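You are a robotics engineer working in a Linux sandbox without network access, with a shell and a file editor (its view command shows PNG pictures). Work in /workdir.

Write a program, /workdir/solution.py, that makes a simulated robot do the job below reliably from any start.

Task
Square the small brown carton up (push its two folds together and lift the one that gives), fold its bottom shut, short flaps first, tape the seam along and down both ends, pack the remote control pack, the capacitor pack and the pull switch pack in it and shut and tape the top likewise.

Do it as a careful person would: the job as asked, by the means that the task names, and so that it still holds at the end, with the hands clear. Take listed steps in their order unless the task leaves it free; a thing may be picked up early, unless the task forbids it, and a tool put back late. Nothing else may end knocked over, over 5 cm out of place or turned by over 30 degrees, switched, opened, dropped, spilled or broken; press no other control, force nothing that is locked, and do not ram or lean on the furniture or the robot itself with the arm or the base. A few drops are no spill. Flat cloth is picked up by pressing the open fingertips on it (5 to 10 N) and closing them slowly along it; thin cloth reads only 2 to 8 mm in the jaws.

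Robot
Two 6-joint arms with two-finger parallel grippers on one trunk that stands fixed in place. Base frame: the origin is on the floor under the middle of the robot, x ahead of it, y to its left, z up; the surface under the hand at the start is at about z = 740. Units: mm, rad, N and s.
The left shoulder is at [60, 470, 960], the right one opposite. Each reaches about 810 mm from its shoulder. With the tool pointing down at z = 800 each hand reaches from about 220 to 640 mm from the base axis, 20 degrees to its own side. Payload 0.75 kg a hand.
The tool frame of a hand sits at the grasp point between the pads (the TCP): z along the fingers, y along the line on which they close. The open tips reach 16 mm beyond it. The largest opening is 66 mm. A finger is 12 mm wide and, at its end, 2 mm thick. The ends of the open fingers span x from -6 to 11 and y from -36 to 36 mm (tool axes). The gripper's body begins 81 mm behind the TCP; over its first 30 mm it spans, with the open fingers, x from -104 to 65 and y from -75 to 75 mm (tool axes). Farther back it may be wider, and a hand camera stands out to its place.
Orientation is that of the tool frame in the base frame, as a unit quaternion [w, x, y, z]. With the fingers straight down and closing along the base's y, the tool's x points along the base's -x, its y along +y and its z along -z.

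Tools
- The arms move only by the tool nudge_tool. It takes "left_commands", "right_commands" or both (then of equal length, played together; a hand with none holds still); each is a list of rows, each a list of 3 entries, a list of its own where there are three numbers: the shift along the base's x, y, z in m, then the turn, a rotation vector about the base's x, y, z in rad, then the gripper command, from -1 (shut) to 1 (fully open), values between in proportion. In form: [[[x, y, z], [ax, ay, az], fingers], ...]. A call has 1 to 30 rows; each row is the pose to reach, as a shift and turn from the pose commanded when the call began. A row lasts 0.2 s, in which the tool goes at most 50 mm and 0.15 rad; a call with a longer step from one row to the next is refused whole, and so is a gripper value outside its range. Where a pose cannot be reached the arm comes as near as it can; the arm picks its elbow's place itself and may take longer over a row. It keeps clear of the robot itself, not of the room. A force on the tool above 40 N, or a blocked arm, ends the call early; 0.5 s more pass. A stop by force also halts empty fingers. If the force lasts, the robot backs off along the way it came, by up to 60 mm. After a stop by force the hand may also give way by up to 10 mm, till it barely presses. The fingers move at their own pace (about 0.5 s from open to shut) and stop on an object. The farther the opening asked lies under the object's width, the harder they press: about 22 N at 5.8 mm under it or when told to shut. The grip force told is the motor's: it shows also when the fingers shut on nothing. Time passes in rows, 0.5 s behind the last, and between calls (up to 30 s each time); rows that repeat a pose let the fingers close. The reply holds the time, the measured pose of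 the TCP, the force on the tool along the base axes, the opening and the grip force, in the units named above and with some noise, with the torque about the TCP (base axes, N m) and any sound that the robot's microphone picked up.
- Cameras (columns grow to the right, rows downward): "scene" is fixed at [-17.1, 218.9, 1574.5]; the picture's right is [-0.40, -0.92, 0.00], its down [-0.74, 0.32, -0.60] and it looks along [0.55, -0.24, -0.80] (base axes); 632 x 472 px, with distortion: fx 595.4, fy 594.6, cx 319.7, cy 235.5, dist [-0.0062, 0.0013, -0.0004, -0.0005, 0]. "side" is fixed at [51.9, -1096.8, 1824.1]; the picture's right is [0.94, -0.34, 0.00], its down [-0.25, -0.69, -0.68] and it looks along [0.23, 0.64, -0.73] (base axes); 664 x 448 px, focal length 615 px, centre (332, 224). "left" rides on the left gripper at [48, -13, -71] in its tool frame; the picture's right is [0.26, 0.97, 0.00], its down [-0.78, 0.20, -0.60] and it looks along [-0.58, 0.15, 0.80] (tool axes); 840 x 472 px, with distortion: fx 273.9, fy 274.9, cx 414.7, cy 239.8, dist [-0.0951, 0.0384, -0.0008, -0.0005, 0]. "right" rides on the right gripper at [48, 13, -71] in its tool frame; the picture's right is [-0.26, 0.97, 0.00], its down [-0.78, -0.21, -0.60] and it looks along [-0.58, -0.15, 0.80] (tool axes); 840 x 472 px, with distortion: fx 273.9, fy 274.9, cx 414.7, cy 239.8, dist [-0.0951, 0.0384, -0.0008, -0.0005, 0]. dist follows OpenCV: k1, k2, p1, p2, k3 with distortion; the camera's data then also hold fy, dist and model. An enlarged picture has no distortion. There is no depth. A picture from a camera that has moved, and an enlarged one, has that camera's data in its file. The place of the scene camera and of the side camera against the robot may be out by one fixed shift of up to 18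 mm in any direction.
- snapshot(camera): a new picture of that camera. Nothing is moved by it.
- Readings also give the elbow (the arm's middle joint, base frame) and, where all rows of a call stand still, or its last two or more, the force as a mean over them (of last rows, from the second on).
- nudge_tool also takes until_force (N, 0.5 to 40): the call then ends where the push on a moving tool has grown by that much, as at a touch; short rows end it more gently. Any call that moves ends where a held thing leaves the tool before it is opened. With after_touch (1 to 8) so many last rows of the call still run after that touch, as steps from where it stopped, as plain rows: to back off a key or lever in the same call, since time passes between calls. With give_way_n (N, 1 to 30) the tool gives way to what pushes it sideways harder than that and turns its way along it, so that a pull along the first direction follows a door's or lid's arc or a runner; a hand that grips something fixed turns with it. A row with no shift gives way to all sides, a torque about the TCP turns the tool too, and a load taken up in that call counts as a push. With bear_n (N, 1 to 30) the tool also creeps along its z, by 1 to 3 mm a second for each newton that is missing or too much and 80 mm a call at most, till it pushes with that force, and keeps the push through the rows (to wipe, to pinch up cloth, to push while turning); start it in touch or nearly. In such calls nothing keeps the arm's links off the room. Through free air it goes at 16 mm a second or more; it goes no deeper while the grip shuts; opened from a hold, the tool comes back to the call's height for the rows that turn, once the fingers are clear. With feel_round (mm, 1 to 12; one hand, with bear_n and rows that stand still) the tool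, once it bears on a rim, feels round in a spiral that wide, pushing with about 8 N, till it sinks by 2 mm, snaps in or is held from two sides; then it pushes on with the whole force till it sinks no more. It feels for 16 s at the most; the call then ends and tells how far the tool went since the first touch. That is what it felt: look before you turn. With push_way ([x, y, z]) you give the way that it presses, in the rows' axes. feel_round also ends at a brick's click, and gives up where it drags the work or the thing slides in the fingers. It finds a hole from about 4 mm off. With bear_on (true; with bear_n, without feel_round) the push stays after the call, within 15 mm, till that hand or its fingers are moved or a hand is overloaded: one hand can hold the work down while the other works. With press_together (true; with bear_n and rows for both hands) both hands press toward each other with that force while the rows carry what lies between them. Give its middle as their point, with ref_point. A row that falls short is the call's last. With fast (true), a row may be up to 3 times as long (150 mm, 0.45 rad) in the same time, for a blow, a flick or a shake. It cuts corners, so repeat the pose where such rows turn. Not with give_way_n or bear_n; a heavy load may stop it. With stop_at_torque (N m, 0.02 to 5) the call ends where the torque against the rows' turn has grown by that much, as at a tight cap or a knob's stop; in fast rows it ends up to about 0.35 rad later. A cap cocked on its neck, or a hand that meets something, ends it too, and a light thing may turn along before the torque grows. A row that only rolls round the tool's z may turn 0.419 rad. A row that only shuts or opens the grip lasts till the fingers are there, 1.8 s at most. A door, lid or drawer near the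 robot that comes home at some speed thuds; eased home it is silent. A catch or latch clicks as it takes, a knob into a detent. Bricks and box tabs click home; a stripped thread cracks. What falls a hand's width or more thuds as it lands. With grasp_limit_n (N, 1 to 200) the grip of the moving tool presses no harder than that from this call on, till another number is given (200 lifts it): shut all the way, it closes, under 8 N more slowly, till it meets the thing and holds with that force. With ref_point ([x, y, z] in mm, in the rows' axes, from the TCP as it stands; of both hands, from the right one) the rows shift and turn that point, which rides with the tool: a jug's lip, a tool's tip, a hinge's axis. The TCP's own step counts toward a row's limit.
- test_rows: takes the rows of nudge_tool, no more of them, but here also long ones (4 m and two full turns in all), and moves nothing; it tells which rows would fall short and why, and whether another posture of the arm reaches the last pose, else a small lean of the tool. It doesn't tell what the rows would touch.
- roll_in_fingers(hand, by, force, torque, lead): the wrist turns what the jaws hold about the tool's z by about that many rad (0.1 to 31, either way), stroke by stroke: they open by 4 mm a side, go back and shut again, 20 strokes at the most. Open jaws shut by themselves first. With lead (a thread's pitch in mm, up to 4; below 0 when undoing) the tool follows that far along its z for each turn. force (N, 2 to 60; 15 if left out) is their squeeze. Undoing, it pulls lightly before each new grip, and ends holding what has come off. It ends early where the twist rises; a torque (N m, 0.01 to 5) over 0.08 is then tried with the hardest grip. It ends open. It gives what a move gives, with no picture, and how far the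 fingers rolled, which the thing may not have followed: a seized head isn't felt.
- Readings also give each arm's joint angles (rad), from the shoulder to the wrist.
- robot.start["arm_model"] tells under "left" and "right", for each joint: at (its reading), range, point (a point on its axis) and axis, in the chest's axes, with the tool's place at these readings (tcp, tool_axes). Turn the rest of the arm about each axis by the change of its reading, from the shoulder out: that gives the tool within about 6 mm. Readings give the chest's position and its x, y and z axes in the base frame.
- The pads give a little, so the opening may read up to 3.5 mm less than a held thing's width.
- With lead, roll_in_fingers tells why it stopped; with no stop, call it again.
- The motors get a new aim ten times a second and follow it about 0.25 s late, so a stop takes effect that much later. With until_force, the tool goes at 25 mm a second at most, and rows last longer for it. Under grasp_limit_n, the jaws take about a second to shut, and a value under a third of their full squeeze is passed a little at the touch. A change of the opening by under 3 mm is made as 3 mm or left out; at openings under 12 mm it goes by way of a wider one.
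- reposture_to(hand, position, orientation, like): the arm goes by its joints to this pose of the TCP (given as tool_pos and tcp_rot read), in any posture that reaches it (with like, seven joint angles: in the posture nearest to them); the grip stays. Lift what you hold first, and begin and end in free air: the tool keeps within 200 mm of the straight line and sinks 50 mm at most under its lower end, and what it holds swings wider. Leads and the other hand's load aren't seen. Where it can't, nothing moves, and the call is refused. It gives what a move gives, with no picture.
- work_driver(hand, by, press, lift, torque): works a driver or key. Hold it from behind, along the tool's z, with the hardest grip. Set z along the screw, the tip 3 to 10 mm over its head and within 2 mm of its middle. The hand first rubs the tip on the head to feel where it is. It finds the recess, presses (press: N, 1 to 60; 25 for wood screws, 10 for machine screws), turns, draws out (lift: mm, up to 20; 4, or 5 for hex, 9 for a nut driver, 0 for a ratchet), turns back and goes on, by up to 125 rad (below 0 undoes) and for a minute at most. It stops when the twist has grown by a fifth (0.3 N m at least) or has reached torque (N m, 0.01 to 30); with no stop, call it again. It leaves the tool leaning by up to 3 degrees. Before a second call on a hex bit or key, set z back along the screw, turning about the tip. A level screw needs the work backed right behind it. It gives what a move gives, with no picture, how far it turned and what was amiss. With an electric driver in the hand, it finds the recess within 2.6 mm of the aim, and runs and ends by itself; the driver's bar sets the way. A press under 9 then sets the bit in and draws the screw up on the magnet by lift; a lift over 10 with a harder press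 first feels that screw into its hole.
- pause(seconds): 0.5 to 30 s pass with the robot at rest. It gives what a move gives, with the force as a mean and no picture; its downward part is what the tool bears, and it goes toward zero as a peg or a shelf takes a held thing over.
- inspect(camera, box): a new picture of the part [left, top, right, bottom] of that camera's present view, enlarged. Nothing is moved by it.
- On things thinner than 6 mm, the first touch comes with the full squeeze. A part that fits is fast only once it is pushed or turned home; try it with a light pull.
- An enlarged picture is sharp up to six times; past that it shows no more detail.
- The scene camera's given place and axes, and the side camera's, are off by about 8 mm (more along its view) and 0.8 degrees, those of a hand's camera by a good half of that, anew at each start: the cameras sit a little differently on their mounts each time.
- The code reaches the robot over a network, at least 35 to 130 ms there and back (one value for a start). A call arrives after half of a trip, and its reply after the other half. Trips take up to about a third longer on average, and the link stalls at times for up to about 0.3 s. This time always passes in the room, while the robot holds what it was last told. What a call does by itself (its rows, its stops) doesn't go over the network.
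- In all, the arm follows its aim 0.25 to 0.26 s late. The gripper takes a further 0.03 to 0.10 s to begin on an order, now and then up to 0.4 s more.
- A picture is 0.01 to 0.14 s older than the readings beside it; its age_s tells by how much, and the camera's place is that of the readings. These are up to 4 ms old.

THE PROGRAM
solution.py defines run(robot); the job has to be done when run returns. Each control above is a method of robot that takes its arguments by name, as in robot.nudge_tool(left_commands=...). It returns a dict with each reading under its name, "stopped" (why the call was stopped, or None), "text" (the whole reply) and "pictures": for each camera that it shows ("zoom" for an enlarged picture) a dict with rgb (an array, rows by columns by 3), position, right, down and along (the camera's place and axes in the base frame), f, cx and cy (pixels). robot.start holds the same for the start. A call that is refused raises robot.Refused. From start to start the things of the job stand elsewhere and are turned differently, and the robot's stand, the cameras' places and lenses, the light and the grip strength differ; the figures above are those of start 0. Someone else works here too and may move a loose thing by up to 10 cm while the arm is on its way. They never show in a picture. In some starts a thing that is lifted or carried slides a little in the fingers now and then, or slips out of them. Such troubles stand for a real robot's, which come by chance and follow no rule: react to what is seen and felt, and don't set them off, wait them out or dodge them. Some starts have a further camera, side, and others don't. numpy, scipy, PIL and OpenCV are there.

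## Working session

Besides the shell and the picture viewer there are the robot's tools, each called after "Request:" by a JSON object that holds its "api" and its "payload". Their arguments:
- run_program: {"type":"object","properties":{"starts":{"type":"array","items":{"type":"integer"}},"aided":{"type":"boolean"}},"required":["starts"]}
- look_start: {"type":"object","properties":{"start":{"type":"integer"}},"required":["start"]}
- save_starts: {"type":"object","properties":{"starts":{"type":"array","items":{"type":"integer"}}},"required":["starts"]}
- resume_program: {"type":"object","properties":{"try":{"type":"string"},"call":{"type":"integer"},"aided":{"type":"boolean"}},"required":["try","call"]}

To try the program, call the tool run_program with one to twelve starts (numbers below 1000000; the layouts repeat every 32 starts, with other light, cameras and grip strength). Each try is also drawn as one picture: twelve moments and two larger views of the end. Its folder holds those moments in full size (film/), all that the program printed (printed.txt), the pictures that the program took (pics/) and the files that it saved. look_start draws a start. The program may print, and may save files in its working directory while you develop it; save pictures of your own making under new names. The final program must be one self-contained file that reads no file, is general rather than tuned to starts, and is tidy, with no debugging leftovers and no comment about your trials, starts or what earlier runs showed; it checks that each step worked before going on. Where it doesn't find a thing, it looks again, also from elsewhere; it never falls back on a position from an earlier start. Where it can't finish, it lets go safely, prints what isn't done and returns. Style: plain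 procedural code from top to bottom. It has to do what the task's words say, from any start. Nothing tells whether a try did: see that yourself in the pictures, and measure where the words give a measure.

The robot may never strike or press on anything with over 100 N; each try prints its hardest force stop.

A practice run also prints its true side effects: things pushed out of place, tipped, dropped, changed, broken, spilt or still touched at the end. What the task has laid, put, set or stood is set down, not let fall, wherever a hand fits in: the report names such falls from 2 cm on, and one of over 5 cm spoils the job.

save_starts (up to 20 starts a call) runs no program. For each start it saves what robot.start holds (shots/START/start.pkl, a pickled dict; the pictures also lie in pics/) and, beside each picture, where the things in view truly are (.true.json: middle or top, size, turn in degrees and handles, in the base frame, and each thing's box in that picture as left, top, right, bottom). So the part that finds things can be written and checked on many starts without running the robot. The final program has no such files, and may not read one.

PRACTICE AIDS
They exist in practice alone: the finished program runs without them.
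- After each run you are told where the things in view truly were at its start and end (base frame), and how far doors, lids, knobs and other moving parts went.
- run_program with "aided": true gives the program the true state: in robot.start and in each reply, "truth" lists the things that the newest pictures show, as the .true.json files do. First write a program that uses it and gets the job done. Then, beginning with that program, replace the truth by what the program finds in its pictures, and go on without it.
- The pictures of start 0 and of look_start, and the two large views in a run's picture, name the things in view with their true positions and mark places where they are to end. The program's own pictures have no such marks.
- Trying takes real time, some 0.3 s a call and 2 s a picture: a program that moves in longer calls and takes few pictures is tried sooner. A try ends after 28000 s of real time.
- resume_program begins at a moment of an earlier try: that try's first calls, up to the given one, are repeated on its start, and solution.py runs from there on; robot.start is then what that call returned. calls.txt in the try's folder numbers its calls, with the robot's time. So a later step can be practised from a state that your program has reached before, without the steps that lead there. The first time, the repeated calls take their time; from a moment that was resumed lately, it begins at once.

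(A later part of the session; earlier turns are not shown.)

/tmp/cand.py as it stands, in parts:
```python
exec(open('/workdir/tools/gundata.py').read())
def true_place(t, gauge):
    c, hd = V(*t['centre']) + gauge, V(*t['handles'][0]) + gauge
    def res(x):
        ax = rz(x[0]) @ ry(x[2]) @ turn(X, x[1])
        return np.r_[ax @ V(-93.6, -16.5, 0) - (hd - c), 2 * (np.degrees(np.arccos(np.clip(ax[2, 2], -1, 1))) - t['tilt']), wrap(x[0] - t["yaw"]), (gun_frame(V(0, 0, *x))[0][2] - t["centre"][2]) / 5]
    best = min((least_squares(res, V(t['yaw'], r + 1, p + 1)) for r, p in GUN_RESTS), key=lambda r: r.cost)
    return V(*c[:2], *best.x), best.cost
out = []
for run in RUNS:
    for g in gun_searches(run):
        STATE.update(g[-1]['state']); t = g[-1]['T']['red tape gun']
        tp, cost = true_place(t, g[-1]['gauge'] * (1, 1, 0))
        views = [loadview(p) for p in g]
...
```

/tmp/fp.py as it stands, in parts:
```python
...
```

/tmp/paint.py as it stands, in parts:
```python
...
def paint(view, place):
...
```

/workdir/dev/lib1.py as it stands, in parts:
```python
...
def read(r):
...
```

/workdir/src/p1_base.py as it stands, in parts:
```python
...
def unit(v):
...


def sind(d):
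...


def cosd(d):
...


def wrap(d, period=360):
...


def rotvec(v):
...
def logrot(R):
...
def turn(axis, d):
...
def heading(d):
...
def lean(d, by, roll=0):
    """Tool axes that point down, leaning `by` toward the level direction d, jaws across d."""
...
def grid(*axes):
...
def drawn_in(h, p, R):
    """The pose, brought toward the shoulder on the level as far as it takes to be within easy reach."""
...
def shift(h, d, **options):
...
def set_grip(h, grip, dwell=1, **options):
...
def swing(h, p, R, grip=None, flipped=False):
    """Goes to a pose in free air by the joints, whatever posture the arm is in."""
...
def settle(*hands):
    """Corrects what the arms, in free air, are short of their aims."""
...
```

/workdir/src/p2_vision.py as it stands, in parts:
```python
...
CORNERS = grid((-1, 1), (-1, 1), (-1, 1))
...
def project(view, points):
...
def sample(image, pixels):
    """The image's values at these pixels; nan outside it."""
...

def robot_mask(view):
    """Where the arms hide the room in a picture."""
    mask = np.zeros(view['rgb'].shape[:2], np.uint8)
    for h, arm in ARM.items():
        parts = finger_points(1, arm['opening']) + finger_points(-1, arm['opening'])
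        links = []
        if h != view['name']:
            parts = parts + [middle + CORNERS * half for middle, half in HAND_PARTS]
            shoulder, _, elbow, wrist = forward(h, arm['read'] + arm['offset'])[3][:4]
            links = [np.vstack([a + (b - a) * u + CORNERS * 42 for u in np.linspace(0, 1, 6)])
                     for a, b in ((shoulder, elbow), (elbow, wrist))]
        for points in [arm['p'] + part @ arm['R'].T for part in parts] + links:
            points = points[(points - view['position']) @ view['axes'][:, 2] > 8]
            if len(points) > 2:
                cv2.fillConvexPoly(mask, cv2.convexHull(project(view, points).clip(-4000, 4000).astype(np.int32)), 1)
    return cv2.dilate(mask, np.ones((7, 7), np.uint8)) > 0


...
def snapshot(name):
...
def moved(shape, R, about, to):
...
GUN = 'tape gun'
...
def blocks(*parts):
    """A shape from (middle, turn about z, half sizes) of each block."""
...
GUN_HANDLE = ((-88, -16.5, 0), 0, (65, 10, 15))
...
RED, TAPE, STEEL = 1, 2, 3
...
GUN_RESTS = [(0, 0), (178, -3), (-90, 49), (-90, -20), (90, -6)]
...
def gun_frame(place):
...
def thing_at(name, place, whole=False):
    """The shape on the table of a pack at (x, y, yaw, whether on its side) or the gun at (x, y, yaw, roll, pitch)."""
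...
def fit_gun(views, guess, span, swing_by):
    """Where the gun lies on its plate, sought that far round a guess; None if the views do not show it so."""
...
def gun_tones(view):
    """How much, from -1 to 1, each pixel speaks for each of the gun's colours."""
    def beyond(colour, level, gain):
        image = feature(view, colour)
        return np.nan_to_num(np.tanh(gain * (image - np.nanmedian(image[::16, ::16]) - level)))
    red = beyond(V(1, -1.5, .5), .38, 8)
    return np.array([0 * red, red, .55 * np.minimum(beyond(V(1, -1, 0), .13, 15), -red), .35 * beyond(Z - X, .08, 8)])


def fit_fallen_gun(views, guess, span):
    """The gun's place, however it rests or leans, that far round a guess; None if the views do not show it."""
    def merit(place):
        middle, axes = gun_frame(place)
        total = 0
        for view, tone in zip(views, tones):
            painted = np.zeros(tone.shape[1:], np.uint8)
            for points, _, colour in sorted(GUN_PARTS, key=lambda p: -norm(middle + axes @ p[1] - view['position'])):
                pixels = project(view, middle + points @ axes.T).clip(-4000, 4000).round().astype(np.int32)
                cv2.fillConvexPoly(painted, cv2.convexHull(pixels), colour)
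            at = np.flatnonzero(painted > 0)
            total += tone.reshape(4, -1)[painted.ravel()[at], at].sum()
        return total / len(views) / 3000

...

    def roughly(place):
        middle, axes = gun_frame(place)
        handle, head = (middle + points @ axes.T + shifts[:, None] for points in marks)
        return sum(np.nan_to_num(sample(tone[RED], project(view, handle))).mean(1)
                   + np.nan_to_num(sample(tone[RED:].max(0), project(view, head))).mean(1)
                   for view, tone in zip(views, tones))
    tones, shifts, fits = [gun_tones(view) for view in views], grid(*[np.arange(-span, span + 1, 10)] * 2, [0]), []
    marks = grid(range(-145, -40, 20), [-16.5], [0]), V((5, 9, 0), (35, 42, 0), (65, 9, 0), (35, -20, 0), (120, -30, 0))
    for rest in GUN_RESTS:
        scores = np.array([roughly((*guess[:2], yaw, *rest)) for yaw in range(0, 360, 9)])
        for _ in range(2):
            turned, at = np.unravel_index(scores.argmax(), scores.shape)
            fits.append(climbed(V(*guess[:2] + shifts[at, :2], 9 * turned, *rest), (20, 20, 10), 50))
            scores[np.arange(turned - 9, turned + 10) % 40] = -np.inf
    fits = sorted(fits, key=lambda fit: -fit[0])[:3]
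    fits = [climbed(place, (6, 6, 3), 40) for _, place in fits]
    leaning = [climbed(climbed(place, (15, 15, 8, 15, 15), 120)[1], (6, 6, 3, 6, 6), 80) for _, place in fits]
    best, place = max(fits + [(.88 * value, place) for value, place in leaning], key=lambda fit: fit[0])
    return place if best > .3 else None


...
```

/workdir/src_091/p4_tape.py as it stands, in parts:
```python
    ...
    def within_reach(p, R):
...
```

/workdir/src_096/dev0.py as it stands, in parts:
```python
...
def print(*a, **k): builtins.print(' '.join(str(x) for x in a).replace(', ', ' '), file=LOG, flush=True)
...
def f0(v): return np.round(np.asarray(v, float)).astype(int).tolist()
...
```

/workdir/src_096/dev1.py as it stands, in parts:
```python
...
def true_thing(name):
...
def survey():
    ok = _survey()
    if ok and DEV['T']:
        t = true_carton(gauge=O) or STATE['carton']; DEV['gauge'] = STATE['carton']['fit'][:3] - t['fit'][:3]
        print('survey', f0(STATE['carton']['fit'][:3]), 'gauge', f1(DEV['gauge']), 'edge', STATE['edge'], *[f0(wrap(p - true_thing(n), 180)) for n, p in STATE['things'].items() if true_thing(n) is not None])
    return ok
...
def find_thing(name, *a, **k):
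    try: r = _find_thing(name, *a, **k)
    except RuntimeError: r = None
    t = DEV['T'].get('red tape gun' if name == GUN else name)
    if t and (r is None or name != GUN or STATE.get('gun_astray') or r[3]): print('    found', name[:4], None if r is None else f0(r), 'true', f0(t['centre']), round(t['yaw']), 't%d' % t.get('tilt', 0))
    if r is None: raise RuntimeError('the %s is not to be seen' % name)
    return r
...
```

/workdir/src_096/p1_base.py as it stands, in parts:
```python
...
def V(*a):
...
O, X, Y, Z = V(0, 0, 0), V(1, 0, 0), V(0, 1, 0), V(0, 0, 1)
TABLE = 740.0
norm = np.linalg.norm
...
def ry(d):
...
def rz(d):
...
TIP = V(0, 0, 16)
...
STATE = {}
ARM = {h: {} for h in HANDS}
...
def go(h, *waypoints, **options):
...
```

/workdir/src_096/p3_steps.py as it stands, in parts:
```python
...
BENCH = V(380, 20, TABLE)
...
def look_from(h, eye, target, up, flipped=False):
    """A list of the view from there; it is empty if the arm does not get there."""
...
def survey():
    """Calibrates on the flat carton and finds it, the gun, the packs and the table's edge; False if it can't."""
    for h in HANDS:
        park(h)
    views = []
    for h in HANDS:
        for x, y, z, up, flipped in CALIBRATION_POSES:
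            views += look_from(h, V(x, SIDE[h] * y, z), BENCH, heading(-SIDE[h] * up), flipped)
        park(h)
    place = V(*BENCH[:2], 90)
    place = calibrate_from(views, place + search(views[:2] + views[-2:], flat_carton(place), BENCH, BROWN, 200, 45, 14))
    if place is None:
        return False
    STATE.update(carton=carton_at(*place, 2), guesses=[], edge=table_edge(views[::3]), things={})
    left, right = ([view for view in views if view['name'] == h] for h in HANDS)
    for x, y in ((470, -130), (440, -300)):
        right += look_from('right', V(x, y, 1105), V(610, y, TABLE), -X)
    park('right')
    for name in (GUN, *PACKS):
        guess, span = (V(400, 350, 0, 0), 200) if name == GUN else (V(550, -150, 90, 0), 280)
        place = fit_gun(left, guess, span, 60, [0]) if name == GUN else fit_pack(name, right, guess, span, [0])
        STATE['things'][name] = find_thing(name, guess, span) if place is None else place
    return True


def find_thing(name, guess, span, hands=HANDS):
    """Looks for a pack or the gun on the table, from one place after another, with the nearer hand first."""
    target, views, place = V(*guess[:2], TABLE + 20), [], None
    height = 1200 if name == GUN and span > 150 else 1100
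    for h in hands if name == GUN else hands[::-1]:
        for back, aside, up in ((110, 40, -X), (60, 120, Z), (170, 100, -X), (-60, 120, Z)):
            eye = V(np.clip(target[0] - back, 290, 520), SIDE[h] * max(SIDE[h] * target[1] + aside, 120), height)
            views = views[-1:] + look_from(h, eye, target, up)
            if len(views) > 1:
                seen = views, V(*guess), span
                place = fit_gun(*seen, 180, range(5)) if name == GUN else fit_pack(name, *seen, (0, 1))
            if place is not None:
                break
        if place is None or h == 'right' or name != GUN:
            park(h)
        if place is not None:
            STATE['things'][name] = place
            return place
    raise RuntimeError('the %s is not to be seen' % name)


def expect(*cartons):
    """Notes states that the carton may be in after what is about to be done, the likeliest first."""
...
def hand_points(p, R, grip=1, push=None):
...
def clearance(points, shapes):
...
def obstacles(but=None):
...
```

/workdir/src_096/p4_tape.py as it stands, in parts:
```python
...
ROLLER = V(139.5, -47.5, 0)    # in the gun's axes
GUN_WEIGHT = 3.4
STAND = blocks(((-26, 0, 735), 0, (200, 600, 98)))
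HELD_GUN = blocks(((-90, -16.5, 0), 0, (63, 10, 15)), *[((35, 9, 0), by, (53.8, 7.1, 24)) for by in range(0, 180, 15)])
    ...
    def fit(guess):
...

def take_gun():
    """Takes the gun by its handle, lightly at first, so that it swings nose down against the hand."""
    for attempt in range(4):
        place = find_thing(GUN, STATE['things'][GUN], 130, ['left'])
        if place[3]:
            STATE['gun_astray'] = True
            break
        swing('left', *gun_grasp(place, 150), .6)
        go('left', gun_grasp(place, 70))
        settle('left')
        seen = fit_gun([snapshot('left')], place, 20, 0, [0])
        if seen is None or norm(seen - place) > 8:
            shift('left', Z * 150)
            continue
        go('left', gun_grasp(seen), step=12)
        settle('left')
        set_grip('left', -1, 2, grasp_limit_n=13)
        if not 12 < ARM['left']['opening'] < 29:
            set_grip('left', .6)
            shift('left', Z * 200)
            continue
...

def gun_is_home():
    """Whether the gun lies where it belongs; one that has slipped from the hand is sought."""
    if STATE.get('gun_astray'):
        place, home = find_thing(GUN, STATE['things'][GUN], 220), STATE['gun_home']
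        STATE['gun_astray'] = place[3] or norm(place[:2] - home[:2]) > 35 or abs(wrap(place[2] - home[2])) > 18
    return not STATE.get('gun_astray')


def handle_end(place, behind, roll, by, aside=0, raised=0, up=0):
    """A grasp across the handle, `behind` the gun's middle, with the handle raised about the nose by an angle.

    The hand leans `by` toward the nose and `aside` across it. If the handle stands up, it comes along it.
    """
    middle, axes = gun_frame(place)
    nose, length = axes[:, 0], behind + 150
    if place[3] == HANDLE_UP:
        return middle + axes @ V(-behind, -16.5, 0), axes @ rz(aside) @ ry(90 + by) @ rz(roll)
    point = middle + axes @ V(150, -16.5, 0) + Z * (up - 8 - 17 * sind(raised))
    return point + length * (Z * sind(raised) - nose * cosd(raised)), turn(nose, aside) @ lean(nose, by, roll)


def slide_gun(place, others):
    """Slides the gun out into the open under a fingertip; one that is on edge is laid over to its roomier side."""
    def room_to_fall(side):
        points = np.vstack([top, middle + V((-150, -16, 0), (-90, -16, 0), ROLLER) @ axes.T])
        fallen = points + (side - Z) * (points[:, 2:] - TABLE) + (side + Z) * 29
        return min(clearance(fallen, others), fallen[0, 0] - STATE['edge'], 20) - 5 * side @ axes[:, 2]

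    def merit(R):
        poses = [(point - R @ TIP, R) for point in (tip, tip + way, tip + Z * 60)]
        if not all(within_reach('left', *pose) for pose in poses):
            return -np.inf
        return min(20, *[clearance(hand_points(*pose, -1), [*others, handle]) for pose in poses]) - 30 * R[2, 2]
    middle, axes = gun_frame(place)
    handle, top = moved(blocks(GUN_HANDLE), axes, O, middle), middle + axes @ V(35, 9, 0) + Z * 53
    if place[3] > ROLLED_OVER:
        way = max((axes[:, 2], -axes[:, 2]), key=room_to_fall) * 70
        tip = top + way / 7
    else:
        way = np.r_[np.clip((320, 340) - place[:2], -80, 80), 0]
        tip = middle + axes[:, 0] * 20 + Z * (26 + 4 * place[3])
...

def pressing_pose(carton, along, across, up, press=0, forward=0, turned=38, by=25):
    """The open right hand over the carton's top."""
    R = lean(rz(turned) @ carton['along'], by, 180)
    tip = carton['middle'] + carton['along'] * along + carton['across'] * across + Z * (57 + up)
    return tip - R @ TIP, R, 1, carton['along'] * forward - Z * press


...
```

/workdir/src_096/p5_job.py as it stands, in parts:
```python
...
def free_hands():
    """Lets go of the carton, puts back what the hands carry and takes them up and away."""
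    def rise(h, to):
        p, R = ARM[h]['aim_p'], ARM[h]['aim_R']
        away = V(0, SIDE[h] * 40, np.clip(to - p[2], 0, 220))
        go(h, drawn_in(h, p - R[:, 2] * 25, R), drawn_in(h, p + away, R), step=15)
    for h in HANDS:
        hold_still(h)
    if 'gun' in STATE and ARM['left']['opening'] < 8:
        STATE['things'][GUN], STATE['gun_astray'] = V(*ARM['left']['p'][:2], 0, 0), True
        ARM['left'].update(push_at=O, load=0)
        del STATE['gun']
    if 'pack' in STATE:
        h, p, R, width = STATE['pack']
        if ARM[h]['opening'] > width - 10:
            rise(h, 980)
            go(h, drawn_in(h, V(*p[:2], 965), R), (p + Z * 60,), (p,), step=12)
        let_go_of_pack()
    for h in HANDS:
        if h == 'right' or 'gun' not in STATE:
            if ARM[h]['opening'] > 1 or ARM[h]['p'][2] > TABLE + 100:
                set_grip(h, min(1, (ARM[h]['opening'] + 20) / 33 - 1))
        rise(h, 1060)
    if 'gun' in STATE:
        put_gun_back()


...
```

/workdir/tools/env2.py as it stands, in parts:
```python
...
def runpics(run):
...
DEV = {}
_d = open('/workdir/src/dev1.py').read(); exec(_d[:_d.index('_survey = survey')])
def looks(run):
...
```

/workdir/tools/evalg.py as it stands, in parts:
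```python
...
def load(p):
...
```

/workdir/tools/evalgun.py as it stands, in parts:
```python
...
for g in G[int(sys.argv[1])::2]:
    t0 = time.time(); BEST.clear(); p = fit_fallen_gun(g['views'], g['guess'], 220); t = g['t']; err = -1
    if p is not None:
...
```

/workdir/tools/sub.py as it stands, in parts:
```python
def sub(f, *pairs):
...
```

```bash
cd /workdir; python3 - <<'E'
exec(open('/workdir/tools/sub.py').read())
sub('src/p2_vision.py',
('''def robot_mask(view):''', '''def paint(image, view, points, value):
    """Fills what these points span in a view."""
    points = points[(points - view['position']) @ view['axes'][:, 2] > 8]
    if len(points) > 2:
        pixels = project(view, points).clip(-4000, 4000).round().astype(np.int32)
        cv2.fillConvexPoly(image, cv2.convexHull(pixels), value)


def robot_mask(view):'''),
('''            points = points[(points - view['position']) @ view['axes'][:, 2] > 8]
            if len(points) > 2:
                cv2.fillConvexPoly(mask, cv2.convexHull(project(view, points).clip(-4000, 4000).astype(np.int32)), 1)
''', '''            paint(mask, view, points, 1)
'''),
('''    """How much, from -1 to 1, each pixel speaks for each of the gun's colours."""''',
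 '''    """How much, from -1 to 1, each pixel speaks for each of the gun's colours; those of known things do not."""'''),
('''    return np.array([0 * red, red, .55 * np.minimum(beyond(V(1, -1, 0), .13, 15), -red), .35 * beyond(Z - X, .08, 8)])
''', '''    tones = np.array([0 * red, red, .55 * np.minimum(beyond(V(1, -1, 0), .13, 15), -red), .35 * beyond(Z - X, .08, 8)])
    packs = [(thing_at(name, place), RED) for name, place in STATE['things'].items() if name != GUN]
    for shape, colour in [(STATE['carton']['shape'], TAPE), *packs]:
        for middle, axes, half in zip(*shape):
            paint(tones[colour], view, middle + CORNERS * (half + 6) @ axes.T, 0)
    return tones
'''),
('''                pixels = project(view, middle + points @ axes.T).clip(-4000, 4000).round().astype(np.int32)
                cv2.fillConvexPoly(painted, cv2.convexHull(pixels), colour)
''', '''                paint(painted, view, middle + points @ axes.T, colour)
'''),
('''    def roughly(place):
        middle, axes = gun_frame(place)
        handle, head = (middle + points @ axes.T + shifts[:, None] for points in marks)
        return sum(np.nan_to_num(sample(tone[RED], project(view, handle))).mean(1)
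                   + np.nan_to_num(sample(tone[RED:].max(0), project(view, head))).mean(1)
                   for view, tone in zip(views, tones))
    tones, shifts, fits = [gun_tones(view) for view in views], grid(*[np.arange(-span, span + 1, 10)] * 2, [0]), []
    marks = grid(range(-145, -40, 20), [-16.5], [0]), V((5, 9, 0), (35, 42, 0), (65, 9, 0), (35, -20, 0), (120, -30, 0))
    for rest in GUN_RESTS:
        scores = np.array([roughly((*guess[:2], yaw, *rest)) for yaw in range(0, 360, 9)])
''', '''    def shown(marks, place, shifts):
        middle, axes = gun_frame(place)
        points, images = middle + marks[0] @ axes.T + shifts[:, None], marks[1]
        return np.nan_to_num([sample(image, project(view, points)) for view, image in zip(views, images)]).mean((0, 2))
    tones, shifts, fits = [gun_tones(view) for view in views], grid(*[np.arange(-span, span + 1, 10)] * 2, [0]), []
    handle = grid(range(-145, -40, 20), [-16.5], [0]), [tone[RED] for tone in tones]
    head = np.c_[(5, 35, 65, 35, 120), (9, 42, 9, -20, -30), [0] * 5], [tone[RED:].max(0) for tone in tones]
    for rest in GUN_RESTS:
        places = [(*guess[:2], yaw, *rest) for yaw in range(0, 360, 9)]
        scores = np.array([shown(handle, place, shifts) + shown(head, place, shifts) for place in places])
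'''),
('''    best, place = max(fits + [(.88 * value, place) for value, place in leaning], key=lambda fit: fit[0])
    return place if best > .3 else None
''', '''    fits += [(.88 * value, place) for value, place in leaning if -35 < place[4] < 65]
    best, place = max(fits, key=lambda fit: fit[0])
    return place if best > .35 and shown(handle, place, O[None])[0] > .4 else None
'''))
sub('src/p3_steps.py',
("(V(400, 350, 0, 0), 200) if name == GUN", "(V(400, 350, 0), 200) if name == GUN"),
("fit_gun(left, guess, span, 60, [0])", "fit_gun(left, guess, span, 60)"),
("place = fit_gun(*seen, 180, range(5)) if name == GUN else", "place = fit_fallen_gun(*seen) if name == GUN else"))
s = open('src/p4_tape.py').read()
a = s.index('def gun_is_home('); b = s.index('def pressing_pose(')
s = s[:a] + '''def gun_is_home():
    """Whether the gun lies where it belongs; one that has slipped from the hand is sought."""
    if STATE.get('gun_astray'):
        home, guess = STATE['gun_home'], STATE['things'][GUN]
        place = find_thing(GUN, guess, 220)
        if norm(place[:2] - guess[:2]) > 100:
            place = find_thing(GUN, place, 160)
        STATE['gun_astray'] = (not lies_on_plate(place) or norm(place[:2] - home[:2]) > 35
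                               or abs(wrap(place[2] - home[2])) > 18)
    return not STATE.get('gun_astray')


def slide_gun(place, others):
    """Slides the gun out into the open under a fingertip; one that is on edge is laid over to its roomier side."""
    def room_to_fall(side):
        points = np.vstack([top, middle + V((-150, -16, 0), (-90, -16, 0), ROLLER) @ axes.T])
        fallen = points + (side - Z) * (points[:, 2:] - TABLE) + (side + Z) * 29
        return min(clearance(fallen, others), fallen[0, 0] - STATE['edge'], 20) - 5 * side @ axle

    def merit(R):
        poses = [(point - R @ TIP, R) for point in (tip, tip + way, tip + Z * 60)]
        if not all(within_reach('left', *pose) for pose in [*poses, drawn_in('left', poses[0][0] + Z * 170, R)]):
            return -np.inf
        return min(20, *[clearance(hand_points(*pose, -1), [*others, handle]) for pose in poses]) - 30 * R[2, 2]
    middle, axes = gun_frame(place)
    axle, handle, top = axes[:, 2], moved(blocks(GUN_HANDLE), axes, O, middle), middle + axes @ V(35, 9, 0) + Z * 53
    if abs(axle[2]) < .5:
        way = max((axle, -axle), key=room_to_fall) * (70, 70, 0)
        tip = top + way / 7
    else:
        way = np.r_[np.clip((320, 340) - place[:2], -80, 80), 0]
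        tip = middle + axes @ V(20, 0, 26 if axle[2] > 0 else -30)
    R = max((lean(heading(to), by) for to, by in grid(range(0, 360, 30), (0, 15, 30))), key=merit)
    p = tip - R @ TIP
    swing('left', *drawn_in('left', p + Z * 170, R), -1)
    go('left', (p + Z * 15,))
    settle('left')
    expect()
    go('left', (p,), (p, None, None, -Z * 10), step=5, dwell=1)
    go('left', (p + way, None, None, unit(way) * 4 - Z * 10), step=10, dwell=1)
    go('left', (*drawn_in('left', p + way + Z * 170, R), None, O))


def fetch_gun(carton, attempt):
    """Raises a gun that is amiss by its handle's end, pinched so that it hangs, and lays it down at home.

    A grasp is: how far behind the gun's middle, the hand's roll, its way round the handle, its lean aside, and its
    lean once the gun hangs. The gun goes down with its nose trailing, for the roller would run off under a push.
    """
    def raising(grasp, share, up=0):
        behind, roll, round_by, aside, hanging = grasp
        R = axes @ ry(round_by) @ turn(X, aside) @ rz(roll)
        R = rotvec(logrot(rotvec(upright) @ axes @ ry(90 + hanging) @ rz(roll) @ R.T) * share) @ R
        pinched = middle + axes @ ROLLER + rotvec(upright * .85 * share) @ axes @ (V(-behind, -16.5, 0) - ROLLER)
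        return pinched + Z * up - R @ PINCH, R

    def trailing(grasp, by, up=3):
        R, length = lean(heading(home[2]), .65 * by, grasp[1]), grasp[0] + 150 + by / 2
        pinched = V(150 + 1.3 * by - length * cosd(by), -16.5, 29 * cosd(by) + length * sind(by) + up)
        return V(*home[:2], TABLE) + rz(home[2]) @ pinched - R @ PINCH, R

    def ways(grasp):
        p, R = raising(grasp, 0)
        stages = ([(V(*p[:2], max(p[2] + 70, 930)) - R[:, 2] * 70, R)],
                  [raising(grasp, share, 8) for share in (.1, .2, .4, .6, .8, 1)] + [raising(grasp, 1, 50)],
                  [trailing(grasp, 70, 30)] + [trailing(grasp, by) for by in range(70, -1, -10)])
        return [[drawn_in('left', *pose) for pose in stage] for stage in stages]

    def merit(grasp):
        p, R = raising(grasp, 0)
        if R[2, 2] > -.6 or not all(within_reach('left', *pose) for pose in sum(ways(grasp), [(p, R)])):
            return -np.inf
        room = min(clearance(hand_points(p - R[:, 2] * back, R, .3), others) for back in (0, 40, 80))
        return min(room, 14) - (abs(grasp[0] - 100) + 2 * abs(grasp[3]) + abs(grasp[4]) / 4) / 12 - 12 * (1 + R[2, 2])
    place, home = STATE['things'][GUN], STATE['gun_home']
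    middle, axes = gun_frame(place)
    upright = unit(np.cross(Z, axes[:, 0])) * np.arccos(-axes[2, 0])
    others = obstacles(GUN) + [STATE['carton']['shape'], STAND, blocks((BENCH - Z * 50, 0, (600, 900, 50)))]
    grasp = max(grid((85, 100, 115), (0, 180), range(-30, 211, 15), (-28, -14, 0, 14, 28), (-25, 0, 25)), key=merit)
    if merit(grasp) < 0 or attempt % 4 == 3:
        slide_gun(place, others)
        return
    (p, R), (above, up, down) = raising(grasp, 0), ways(grasp)
    swing('left', *above[0], .3)
    go('left', (p - R[:, 2] * 60,))
    settle('left')
    go('left', (p,), step=12)
    settle('left')
    set_grip('left', -1, 2, grasp_limit_n=13)
    expect()
    if not 12 < ARM['left']['opening'] < 34:
        raise RuntimeError('the fingers missed the tape gun')
    ARM['left'].update(load=GUN_WEIGHT / 2, load_at=O)
    go('left', *up[:-1], step=15, by_joints=True)
    ARM['left'].update(load=GUN_WEIGHT)
    go('left', up[-1], step=15, grasp_limit_n=200)
    go('left', down[0], step=20, by_joints=True)
    ARM['left'].update(load=GUN_WEIGHT / 4)
    STATE['things'][GUN] = home.copy()
    go('left', *down[1:], step=12, dwell=1, by_joints=True)
    ARM['left'].update(load=0)
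    set_grip('left', .3, 2)
    shift('left', Z * 150)


''' + s[b:]
open('src/p4_tape.py', 'w').write(s)
sub('src/p4_tape.py',
("GUN_WEIGHT = 3.4\n", "PINCH = V(3, 0, 12)            # where the fingertips bear, in the tool's axes\nGUN_WEIGHT = 3.4\n"),
("def take_gun():", '''def lies_on_plate(place):
    return gun_frame(place)[1][2, 2] > cosd(12)


def take_gun():'''),
("        if place[3]:\n", "        if not lies_on_plate(place):\n"),
("fit_gun([snapshot('left')], place, 20, 0, [0])", "fit_gun([snapshot('left')], place, 20, 0)"),
("norm(seen - place) > 8:\n            shift('left', Z * 150)", "norm(wrap(seen - place)[:3]) > 10:\n            shift('left', Z * 150)"),
("STATE['carton']['shape'], STAND, blocks", "carton['shape'], STAND, blocks"))
sub('src/p5_job.py', ("V(*ARM['left']['p'][:2], 0, 0), True", "V(*ARM['left']['p'][:2], 0, 0, 0), True"))
sub('src/dev1.py', ("f0(wrap(p - true_thing(n), 180))", "f0(wrap(p[:4] - true_thing(n), 180))"))
E
grep -n "things'\]\[GUN\]\|gun_home\|GUN_RESTS\|HANDLE_UP\|ROLLED" src/p*.py tools/dry2.py; cat tools/dry2.py
```

```text
src/p2_vision.py:354:GUN_RESTS = [(0, 0), (178, -3), (-90, 49), (-90, -20), (90, -6)]
src/p2_vision.py:463:    for rest in GUN_RESTS:
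src/p3_steps.py:148:    hand = np.vstack([hand_points(*gun_grasp(STATE['things'][GUN], up)) for up in (0, 40, 80)])
src/p4_tape.py:73:        place = find_thing(GUN, STATE['things'][GUN], 130, ['left'])
src/p4_tape.py:91:        STATE.setdefault('gun_home', seen)
src/p4_tape.py:106:    place = STATE['gun_home']
src/p4_tape.py:124:    STATE['things'][GUN] = place.copy()
src/p4_tape.py:131:        home, guess = STATE['gun_home'], STATE['things'][GUN]
src/p4_tape.py:202:    place, home = STATE['things'][GUN], STATE['gun_home']
src/p4_tape.py:226:    STATE['things'][GUN] = home.copy()
src/p5_job.py:13:        STATE['things'][GUN], STATE['gun_astray'] = V(*ARM['left']['p'][:2], 0, 0, 0), True
tools/dry2.py:71:def fit_gun(views, guess, *a): return STATE['things'][GUN]
"""dry run of src/p*.py over the layouts: worst reach / clearances per call site"""
import sys, traceback, collections
exec(open('/workdir/tools/env2.py').read()); exec(open('/workdir/tools/body.py').read())
HP = {}
def body(h, a, w, tips=True):
    p, R, J, pts = forward(h, a); k = (h, round(w), tips)
    if k not in HP: HP[k] = handpts(h, w, tips)
    P = [p + HP[k] @ R.T, tube(pts[2], pts[3], 36), tube(pts[0], pts[2], 42)]
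    if h == 'left' and 'gun' in STATE: P.append(p + (STATE['gun'][0] + GUNPTS @ STATE['gun'][1].T) @ R.T)
    return np.vstack(P)
WORST = collections.OrderedDict(); CUR = {}
def site():
    f = sys._getframe(2); out = []
    while f:
        n = f.f_code.co_filename
        if 'src/p' in n and 'p1_' not in n and f.f_code.co_name not in ('look_from', 'approach', 'work_till', '<lambda>', '<listcomp>', 'bring_to', 'run', 'roll', 'against'): out.append('%s:%d' % (f.f_code.co_name, f.f_lineno))
        f = f.f_back
    return ' < '.join(out[:2])
def note(s, k, v):
    w = WORST.setdefault(s, {})
    if k not in w or v < w[k][0]: w[k] = (v, CUR['s'])
def check(s, seqs, free):
    n = len(next(iter(seqs.values()))); others = obstacles(GUN if 'gun' in STATE or 'take_gun:5' in s else CUR.get('pack') if s.startswith('pack:') else None) + [CUR['leaf']]
    cart = (STATE['guesses'] or [STATE['carton']])[0]['shape']
    for i in sorted(set(np.linspace(0, n-1, min(n, 12 if free else 7)).astype(int))):
        A = {h: seqs[h][i] if h in seqs else ARM[h]['aim'] for h in HANDS}
        P = {h: body(h, A[h], ARM[h]['opening']) for h in HANDS}
        note(s, 'gap', gap(P['left'][::2], P['right'][::2]))
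        for h in seqs:
            q = P[h]; a = A[h]; p, R, J, pts = forward(h, a); st = q[(q[:, 0] < 174) & (abs(q[:, 1]) < 330)]
            if not s.startswith('put_gun_back'): note(s, 'tab', q[:, 2].min() - 740)
            if len(st): note(s, 'stand', st[:, 2].min() - 833)
            if pts[3][0] < 200 and abs(pts[3][1]) < 380: note(s, 'wristz', pts[3][2] - 935)
            note(s, h[0] + 'D', 600 - norm(pts[3] - pts[0]))
            if not free: note(s, h[0] + 'J5', abs(np.degrees(a[4])))
            note(s, h[0] + 'lim', np.degrees(min((a - JOINT_MIN)[[0,1,3,4,5]].min(), (JOINT_MAX - a).min())))
            low = q[q[:, 2] < 1020]
            if len(low):
                if 'why' in pat and any(x in s for x in pat):
                    for nm, sh in [('cart', cart)] + [('thing%d' % j, o) for j, o in enumerate(others)]:
                        for b in range(len(sh[0])):
                            out = np.abs((low - sh[0][b]) @ sh[1][b]) - sh[2][b]; dd = norm(out.clip(0), axis=1) + out.max(1).clip(None, 0); j = dd.argmin()
                            if dd[j] < 4: print(CUR['s'], s, CUR.get('pack'), h, 'row', i, nm, b, 'd %.1f' % dd[j], 'tool', ((low[j] - p) @ R).round(), 'at', low[j].round(), 'carton', STATE['carton']['fit'][:3].round())
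                note(s, 'things', clearance(low, others)); note(s, 'CART' if free else 'cart', clearance(low, [cart]))
def land(h, a, **k):
    set_aim(h, a, **k); ARM[h].update(read=a, p=ARM[h]['aim_p'], R=ARM[h]['aim_R'])
def play(rows, **o):
    s = site(); check(s, {h: [r[0] for r in rows[h]] for h in rows}, False); CUR['t'] += .2*len(next(iter(rows.values()))) + .8
    for h in rows:
        a, g, push = rows[h][-1]; land(h, a, grip=g, push=push); ARM[h]['opening'] = 33*(g+1)
        if g == -1 and ('take_gun' in s or 'gun' in STATE and h == 'left'): ARM[h]['opening'] = 18
        if g == -1 and s.startswith('pack:'): ARM[h]['opening'] = 49
    if 'tape_' in s or 'against' in s: STATE['heard'] += 'rip' + (' snap' if 'gun' in STATE and CUR.setdefault('rt', 0) > 17 else ''); CUR['rt'] = CUR.get('rt', 0) + 1
    else: CUR['rt'] = 0
def reposture(h, a, trail):
    a0 = ARM[h].get('aim', a)
    if 'carton' in STATE: check(site(), {h: [a0 + (a - a0)*u for u in np.linspace(0, 1, 12)]}, True)
    CUR['t'] += 1.5 + np.abs(a - a0).max()
    land(h, a, command=tool(h, a), trail=trail, trim=np.zeros(6), push=O); return {'stopped': None}
def wait(t): CUR['t'] += t
def snapshot(h): CUR['t'] += .3; CUR['pics'] += 1; return None
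DX = V(*eval(os.environ.get('DX', '0,0,0')))
def fit_carton(views, guesses):
    g = guesses[0]
    if CUR.pop('dragged', 0) and g['yaw'] < 60: g = altered(g, slice(3), g['fit'][:3] + DX)
    return g, 1
_drag = drag
def drag(c, place):
    _drag(c, place); CUR['dragged'] = 1
    if place[2] < 60: CUR['log'] += ' T%s' % place.round().astype(int)
def fit_gun(views, guess, *a): return STATE['things'][GUN]
def fit_pack(name, views, guess, *a): return STATE['things'][name]
def back_off(): raise
def see_gun_in_hand(): carry_gun(*gun_in_hand(48, V(-51, -17, -12.5)))
def taped_points(views, carton, points): return np.ones(len(points), bool)
def shows_pack(*a): return True
_look_from = look_from
def look_from(*a):
    r = _look_from(*a)
    if not r: print('no look', CUR['s'], sys._getframe(1).f_code.co_name, a[0], a[1].round(), a[2].round())
    return r
_pack = pack
def pack(name, carton): CUR['log'] += ' %s%s' % (carton['fit'][:2].round().astype(int), np.round(best_grasp(name, carton)[0])) + '%s%d/%d/%d/%d' % (best_grasp(name, carton)[1][0], *best_grasp(name, carton)[2:]); CUR['pack'] = name; _pack(name, carton)
_view_of = view_of
def survey():
    d, T = CUR['shot']; th = {GUN: T.get('red tape gun', shot(25)[1]['red tape gun'] if CUR['s'] > 23 else dict(centre=[410, 380], yaw=10)), **{n: T[n] for n in PACKS}}
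    STATE.update(carton=carton_at(*flat_truth(T), 2), guesses=[], edge=CUR['edge'], things={n: V(*t['centre'][:2], t['yaw'], 0) for n, t in th.items()})
    L = [t for n, t in T.items() if 'leaflet' in n or 'easel' in n]
    CUR['leaf'] = (V(*(L[0]['centre'] if L else (STATE['things']['remote control pack'][0] + 175, STATE['things']['remote control pack'][1] + 70, 873)))[None], (rz(L[0]['yaw'] + 90 if L else 0) @ ry(36))[None], V(3, 210, 164)[None])
    for h in HANDS: park(h)
    return True
class Rb:
    class Refused(Exception): pass
args = [a for a in sys.argv[1:] if a.isdigit()]; pat = [a for a in sys.argv[1:] if not a.isdigit()]
for s in [int(a) for a in args] or range(25):
    CUR.update(s=s, shot=shot(s), t=0, pics=0, log='', edge=200); Rb.start = CUR['shot'][0]
    try: run(Rb)
    except Exception as e:
        tb = traceback.extract_tb(e.__traceback__); print(s, 'FAIL', repr(e)[:150], ' '.join('%s:%d' % (f.name, f.lineno) for f in tb[-7:]))
    if args: print(s, 'time', round(CUR['t']), 'pics', CUR['pics'], 'turn', turning_place() if 0 else '', 'tape', CUR.get('tp'), CUR['log'])
LIM = dict(gap=25, tab=8, stand=15, wristz=0, lD=18, rD=18, lJ5=18, rJ5=18, llim=4, rlim=4, things=12, CART=15, cart=-1e9 if 'cart' not in pat else 3)
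for s, w in WORST.items():
    bad = ['%s %.0f@%d' % (k, *v) for k, v in w.items() if v[0] < LIM[k]]
    if bad and (not [p for p in pat if p not in ('cart', 'why')] or any(p in s for p in pat)): print(s.ljust(44), ' '.join(bad))
```

```bash
cd /workdir; awk 'length>120{print FILENAME": "FNR}' src/p[0-9]_*.py; sed -n 62,100p src/p4_tape.py; sed -n 405,480p src/p2_vision.py
```

```text
        raise RuntimeError('the tape gun does not hang in the hand as it should')
    carry_gun(*hanging(x))


def lies_on_plate(place):
    return gun_frame(place)[1][2, 2] > cosd(12)


def take_gun():
    """Takes the gun by its handle, lightly at first, so that it swings nose down against the hand."""
    for attempt in range(4):
        place = find_thing(GUN, STATE['things'][GUN], 130, ['left'])
        if not lies_on_plate(place):
            STATE['gun_astray'] = True
            break
        swing('left', *gun_grasp(place, 150), .6)
        go('left', gun_grasp(place, 70))
        settle('left')
        seen = fit_gun([snapshot('left')], place, 20, 0)
        if seen is None or norm(wrap(seen - place)[:3]) > 10:
            shift('left', Z * 150)
            continue
        go('left', gun_grasp(seen), step=12)
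        settle('left')
        set_grip('left', -1, 2, grasp_limit_n=13)
        if not 12 < ARM['left']['opening'] < 29:
            set_grip('left', .6)
            shift('left', Z * 200)
            continue
        STATE.setdefault('gun_home', seen)
        STATE['gun'] = gun_in_hand(0, V(-42, -16.5, -7))
        shift('left', Z * 135, step=12)
        set_grip('left', -1, 3, grasp_limit_n=200)
        shift('left', Z * 100, step=20)
        see_gun_in_hand()
        go('left', gun_pose(V(400, 330, 900), Y, 0), by_joints=True)
        return
    raise RuntimeError('the tape gun could not be taken')

        return tuple(part[pieces[2]] for part in pieces)

    def model(x, view=None):
        return thing_at(name, (*x, *place[3:]))
    x = V(*place[:3])
    for span, swing_by, step in searches:
        x += search(views, model(x), V(*x[:2], TABLE), COLOURS[name], span, swing_by, step)
    x, met, _ = refine(views, model, x, V(5, 5, 5), COLOURS[name], reaches, rim, loose)
    return V(*x, *place[3:]), met


def fit_gun(views, guess, span, swing_by):
    """Where the gun lies on its plate, sought that far round a guess; None if the views do not show it so."""
    searches = (span, swing_by, 10), (min(span, 42), 14, 7), (12, 8, 4)
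    place, met = fit_outline(GUN, views, (*guess[:3], 0, 0), searches, (5, 3), 22)
    return place if met > .42 else None


def gun_tones(view):
    """How much, from -1 to 1, each pixel speaks for each of the gun's colours; those of known things do not."""
    def beyond(colour, level, gain):
        image = feature(view, colour)
        return np.nan_to_num(np.tanh(gain * (image - np.nanmedian(image[::16, ::16]) - level)))
    red = beyond(V(1, -1.5, .5), .38, 8)
    tones = np.array([0 * red, red, .55 * np.minimum(beyond(V(1, -1, 0), .13, 15), -red), .35 * beyond(Z - X, .08, 8)])
    packs = [(thing_at(name, place), RED) for name, place in STATE['things'].items() if name != GUN]
    for shape, colour in [(STATE['carton']['shape'], TAPE), *packs]:
        for middle, axes, half in zip(*shape):
            paint(tones[colour], view, middle + CORNERS * (half + 6) @ axes.T, 0)
    return tones


def fit_fallen_gun(views, guess, span):
    """The gun's place, however it rests or leans, that far round a guess; None if the views do not show it."""
    def merit(place):
        middle, axes = gun_frame(place)
        total = 0
        for view, tone in zip(views, tones):
            painted = np.zeros(tone.shape[1:], np.uint8)
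            for points, _, colour in sorted(GUN_PARTS, key=lambda p: -norm(middle + axes @ p[1] - view['position'])):
                paint(painted, view, middle + points @ axes.T, colour)
            at = np.flatnonzero(painted > 0)
            total += tone.reshape(4, -1)[painted.ravel()[at], at].sum()
        return total / len(views) / 3000

    def climbed(place, steps, trials):
        free = len(steps)
        options = dict(initial_simplex=place[:free] + np.vstack([np.zeros(free), np.diag(steps)]), maxfev=trials)
        best = minimize(lambda x: -merit((*x, *place[free:])), place[:free], method='Nelder-Mead', options=options)
        return -best.fun, V(*best.x, *place[free:])

    def shown(marks, place, shifts):
        middle, axes = gun_frame(place)
        points, images = middle + marks[0] @ axes.T + shifts[:, None], marks[1]
        return np.nan_to_num([sample(image, project(view, points)) for view, image in zip(views, images)]).mean((0, 2))
    tones, shifts, fits = [gun_tones(view) for view in views], grid(*[np.arange(-span, span + 1, 10)] * 2, [0]), []
    handle = grid(range(-145, -40, 20), [-16.5], [0]), [tone[RED] for tone in tones]
    head = np.c_[(5, 35, 65, 35, 120), (9, 42, 9, -20, -30), [0] * 5], [tone[RED:].max(0) for tone in tones]
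    for rest in GUN_RESTS:
        places = [(*guess[:2], yaw, *rest) for yaw in range(0, 360, 9)]
        scores = np.array([shown(handle, place, shifts) + shown(head, place, shifts) for place in places])
        for _ in range(2):
            turned, at = np.unravel_index(scores.argmax(), scores.shape)
            fits.append(climbed(V(*guess[:2] + shifts[at, :2], 9 * turned, *rest), (20, 20, 10), 50))
            scores[np.arange(turned - 9, turned + 10) % 40] = -np.inf
    fits = sorted(fits, key=lambda fit: -fit[0])[:3]
    fits = [climbed(place, (6, 6, 3), 40) for _, place in fits]
    leaning = [climbed(climbed(place, (15, 15, 8, 15, 15), 120)[1], (6, 6, 3, 6, 6), 80) for _, place in fits]
    fits += [(.88 * value, place) for value, place in leaning if -35 < place[4] < 65]
    best, place = max(fits, key=lambda fit: fit[0])
    return place if best > .35 and shown(handle, place, O[None])[0] > .4 else None


def fit_pack(name, views, guess, span, sides):
    """Where a pack lies, sought at a guess and at the spots of its colour that far round it; None if not shown."""
    def merit(fit):
```

```bash
cd /workdir
sed -i "s/t0 = time.time(); BEST.clear(); p = fit_fallen_gun/STATE.update(carton=g['carton'], things={}); t0 = time.time(); BEST.clear(); p = fit_fallen_gun/" tools/evalgun.py
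ls /tmp/gungroups.pkl || python3 /tmp/cand.py >/dev/null
(python3 tools/evalgun.py 0 > /tmp/e0 & python3 tools/evalgun.py 1 > /tmp/e1; wait); cat /tmp/e0 /tmp/e1 | awk '{for(i=1;i<=NF;i++) if($i=="err") e=$(i+1); if (e>6||e<0) print; else n++} END{print n, "ok"}'; (python3 /tmp/fp.py 0 & python3 /tmp/fp.py 1; wait)
```

```text
/tmp/gungroups.pkl
start21 477 [195, 18] best 0.83 err 10 [194, 15] 2s
start53 560 [-90, 48] best 1.12 err -1 None 5s
start74 483 [0, 0] best 1.03 err -1 None 2s
start21 455 [195, 18] best 0.81 err 11 [193, 15] 3s
start21 503 [176, -5] best 0.75 err -1 None 3s
start74 504 [0, 0] best 1.61 err -1 None 2s
start74 553 [-182, -3] best 0.64 err 8 [178, -3] 6s
81 ok
091_start53 | 0.00 None | 0.90 None | 0.08 None
091_start50 | 0.05 None | 0.57 None | 0.40 None
091_start87 | 0.11 None | 0.39 None | 0.59 None
091_start80 | 0.17 None | 1.43 None | 0.18 None
092_start38 | 0.22 None | 0.36 None | 0.10 None
092_start37 | 0.01 None | 0.50 None | 0.31 None
093_start43 | 0.30 None | 0.80 None | 0.10 None
093_start38 | 0.08 None | 0.02 None | 0.17 None
093_start51 | 0.04 None | 0.31 None | 0.28 None
093_start49 | 0.00 None | 0.43 None | 0.14 None
095_start103 | 0.06 None | 0.46 None | 0.02 None
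095_start101 | 0.04 None | 0.97 None | 0.22 None
096_start13 | 0.08 None | 0.77 None | 0.27 None
096_start10 | 0.00 None | 0.10 None | 0.22 None
```

```bash
cd /workdir; sed -i 's/shown(handle, place, O\[None\])\[0\] > .4 else/shown(handle, place, O[None])[0] > .2 else/' src/p2_vision.py
(python3 tools/evalgun.py 0 > /tmp/e0 & python3 tools/evalgun.py 1 > /tmp/e1; wait); cat /tmp/e0 /tmp/e1 | awk '{for(i=1;i<=NF;i++) if($i=="err") e=$(i+1); if (e>6||e<0) print; else n++} END{print n, "ok"}'; (python3 /tmp/fp.py 0 & python3 /tmp/fp.py 1; wait) | grep '\['
cat > /tmp/plan.py <<'E'
exec(open('/workdir/tools/env2.py').read())
import time
G = pickle.load(open('/tmp/gungroups.pkl', 'rb'))
src = open('/workdir/src/p4_tape.py').read(); a = src.index('def fetch_gun'); b = src.index("    if merit(grasp) < 0 or")
exec(src[a:b] + "    return merit(grasp), grasp, raising(grasp, 0)[1][2, 2]\n")
last = None
for g in G:
    if last is not None and norm(last - g['true'][:2]) < 15 or (abs(wrap(g['true'][3])) < 5 and norm(g['true'][:2] - g['guess'][:2]) < 30): continue
    last = g['true'][:2]; P = runpics(g['run']); st = [p for p in P if p['n'] == g['n']][0]['state']; STATE.update(st); STATE['things'][GUN] = g['true']
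    t0 = time.time(); m, grasp, down = fetch_gun(g['carton'], 0)
    print(g['run'][4:], g['n'], f0(g['true']), 'merit %.0f' % m, f0(grasp), '%.2f' % down, '%.0fs' % (time.time() - t0), flush=True)
E
python3 /tmp/plan.py
```

```text
start21 477 [195, 18] best 0.83 err 10 [194, 15] 2s
start74 483 [0, 0] best 1.03 err -1 None 2s
start21 455 [195, 18] best 0.81 err 11 [193, 15] 3s
start74 504 [0, 0] best 1.61 err -1 None 2s
start74 553 [-182, -3] best 0.64 err 8 [178, -3] 6s
83 ok
091_start87 | 0.11 None | 0.39 None | 0.59 [507, 183, 320, 141, 28]
start10 243 [305, 130, 47, -90, -20] merit -inf [85, 0, -30, -28, -25] -0.59 0s
start10 258 [361, 82, 36, 0, 0] merit -2 [100, 180, 180, 0, 0] -1.00 5s
start10 274 [318, 165, 36, 0, 0] merit 14 [100, 0, 180, 0, 0] -1.00 6s
start10 339 [385, 139, 52, 0, 0] merit -0 [85, 0, 210, 28, 0] -0.76 6s
start10 354 [317, 221, 52, 0, 0] merit 14 [100, 0, 180, 0, 0] -1.00 6s
start10 386 [577, 409, -44, 178, -3] merit 13 [100, 0, 0, 0, 0] -1.00 6s
start10 429 [507, 345, -47, -182, -3] merit 13 [100, 0, 0, 0, 0] -1.00 5s
start10 512 [468, 187, 77, 0, 0] merit 12 [100, 0, 210, 0, 0] -0.87 4s
start10 568 [405, 116, 47, 0, 0] merit 9 [100, 0, 210, 14, 0] -0.84 6s
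start10 625 [452, 147, 51, 0, 0] merit 14 [100, 0, 195, 0, 0] -0.97 5s
start10 650 [479, 276, -8, -90, -20] merit -inf [85, 0, -30, -28, -25] -0.59 0s
start10 680 [484, 345, 1, 178, -3] merit 13 [100, 0, 0, 0, 0] -1.00 4s
start10 696 [402, 343, 0, 178, -3] merit 13 [100, 0, 0, 0, 0] -1.00 5s
start10 767 [293, 161, 110, 176, -3] merit 13 [100, 180, 0, 0, 0] -1.00 4s
start10 827 [336, 97, 55, 0, 0] merit 11 [85, 0, 210, 0, 0] -0.87 5s
start13 244 [377, 214, 79, -90, 49] merit 6 [85, 180, 90, -28, 0] -0.97 3s
start13 259 [464, 241, 151, 0, 0] merit 14 [100, 180, 180, 0, 0] -1.00 3s
start13 284 [389, 388, 103, 0, 0] merit 14 [100, 0, 180, 0, 0] -1.00 7s
start13 309 [312, 472, 33, -90, -20] merit -inf [85, 0, -30, -28, -25] -0.59 0s
start13 324 [352, 397, 21, 0, 0] merit 14 [100, 0, 180, 0, 0] -1.00 7s
start13 351 [543, 199, -69, -182, -3] merit 13 [100, 0, 0, 0, 0] -1.00 7s
start13 406 [369, 109, 73, 270, -20] merit -inf [85, 0, -30, -28, -25] -0.59 0s
start13 422 [311, 137, 86, 178, -3] merit 13 [100, 180, 0, 0, 0] -1.00 6s
start13 478 [546, 209, 100, 0, 0] merit 14 [100, 0, 195, 0, 0] -0.97 3s
start13 502 [516, 234, 97, 0, 0] merit 14 [100, 0, 180, 0, 0] -1.00 4s
start13 529 [575, 341, 29, 178, -3] merit 13 [100, 0, 0, 0, 0] -1.00 7s
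start13 585 [509, 193, 61, 0, 0] merit 14 [100, 0, 180, 0, 0] -1.00 5s
start13 612 [583, 299, 11, 176, -3] merit 13 [100, 0, 0, 0, 0] -1.00 6s
start13 668 [490, 201, 113, 0, 0] merit 14 [100, 0, 195, 0, 0] -0.97 3s
start13 695 [674, 312, 25, 178, -3] merit 13 [100, 0, 0, 0, 0] -1.00 6s
start13 752 [501, 156, 92, 0, 0] merit 14 [100, 0, 195, 0, 0] -0.97 3s
start13 807 [419, 154, 79, 0, 0] merit 14 [100, 0, 195, 0, 0] -0.97 5s
start2 261 [351, 189, 115, -90, 49] merit 9 [100, 0, 90, -28, 0] -0.97 4s
start21 246 [531, 295, 147, 0, 0] merit 14 [100, 0, 195, 0, 0] -0.97 3s
start21 302 [299, 190, 39, 196, 18] merit 12 [100, 0, 15, -14, 0] -1.00 6s
start21 503 [288, 206, 43, 176, -5] merit 6 [85, 180, -30, 14, 0] -0.89 6s
start21 518 [323, 276, 45, 176, -5] merit 12 [85, 180, -15, 0, 0] -0.98 7s
start21 543 [321, 353, 37, 178, -6] merit 13 [85, 0, -15, 0, 0] -0.99 7s
start98 232 [353, 232, 56, -90, 49] merit 11 [100, 0, 90, 0, 0] -0.75 3s
start98 254 [302, 167, 54, -90, -20] merit -inf [85, 0, -30, -28, -25] -0.59 0s
start98 280 [287, 146, 54, -90, -20] merit -inf [85, 0, -30, -28, -25] -0.59 0s
start110 181 [340, 308, 76, 178, -3] merit 13 [100, 180, 0, 0, 0] -1.00 6s
start53 560 [380, 183, 79, -90, 48] merit 11 [100, 0, 105, 0, 0] -0.72 3s
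start74 483 [477, 146, 95, 0, 0] merit 6 [85, 180, 195, 0, 0] -0.97 2s
start74 520 [389, 224, 100, 0, 0] merit 14 [100, 0, 180, 0, 0] -1.00 5s
start74 553 [565, 469, 10, -182, -3] merit 13 [100, 0, 0, 0, 0] -1.00 4s
```

```bash
cd /workdir; python3 - <<'E'
exec(open('/workdir/tools/sub.py').read())
sub('tools/dry2.py', ("def fit_gun(views, guess, *a): return STATE['things'][GUN]\n", "def fit_gun(views, guess, *a): return STATE['things'][GUN]\nfit_fallen_gun = fit_gun\n"),
 ("{n: V(*t['centre'][:2], t['yaw'], 0) for n, t in th.items()}", "{n: V(*t['centre'][:2], t['yaw'], *[0] * (1 + (n == GUN))) for n, t in th.items()}"))
sub('src/p3_steps.py', ("views = views[-1:] + look_from(h, eye, target, up)", "views = views[-1 - (name == GUN):] + look_from(h, eye, target, up)"))
sub('src/dev1.py', ("STATE.get('gun_astray') or r[3])", "STATE.get('gun_astray') or abs(r[3]) > 1)"))
E
python3 tools/dry2.py 2 13 2>&1 | head -20; tools/b.sh src/dev1.py src/x5.py; python3 -c "import ast;ast.parse(open('solution.py').read())"; cp -r src src_097
```

```text
2 time 900 pics 56 turn  tape None  T[328   5  39] [330  10]12.0r22/0/0/10 [330  10]7.0r22/0/0/12 [330  10]12.0r22/0/0/-20 T[354   0  42]
13 time 876 pics 54 turn  tape None  T[330  10  40] [362 -40]9.0r22/13/0/10 [362 -40]10.0r22/0/0/12 [362 -40]12.0r22/0/0/-20 T[354   0  42]
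open_carton:225 < square_up:66               tab -0@13
open_carton:229 < square_up:66               tab 4@2
open_carton:230 < square_up:66               tab -0@13
open_carton:235 < square_up:66               tab -0@2 things 12@13
open_carton:238 < square_up:66               tab 5@13
open_carton:240 < square_up:66               tab 5@2
take_gun:84 < tape:89                        tab 7@13 things 10@13
take_gun:86 < tape:89                        tab 7@13 things 10@2
tape_along:288 < run_tape:330                gap 24@2
tape_far_end:312 < run_tape:331              llim 2@2
pack:436 < pack_it:123                       tab 6@13 things 10@2
pack:440 < pack_it:123                       tab 6@13 things 10@2
ok
```

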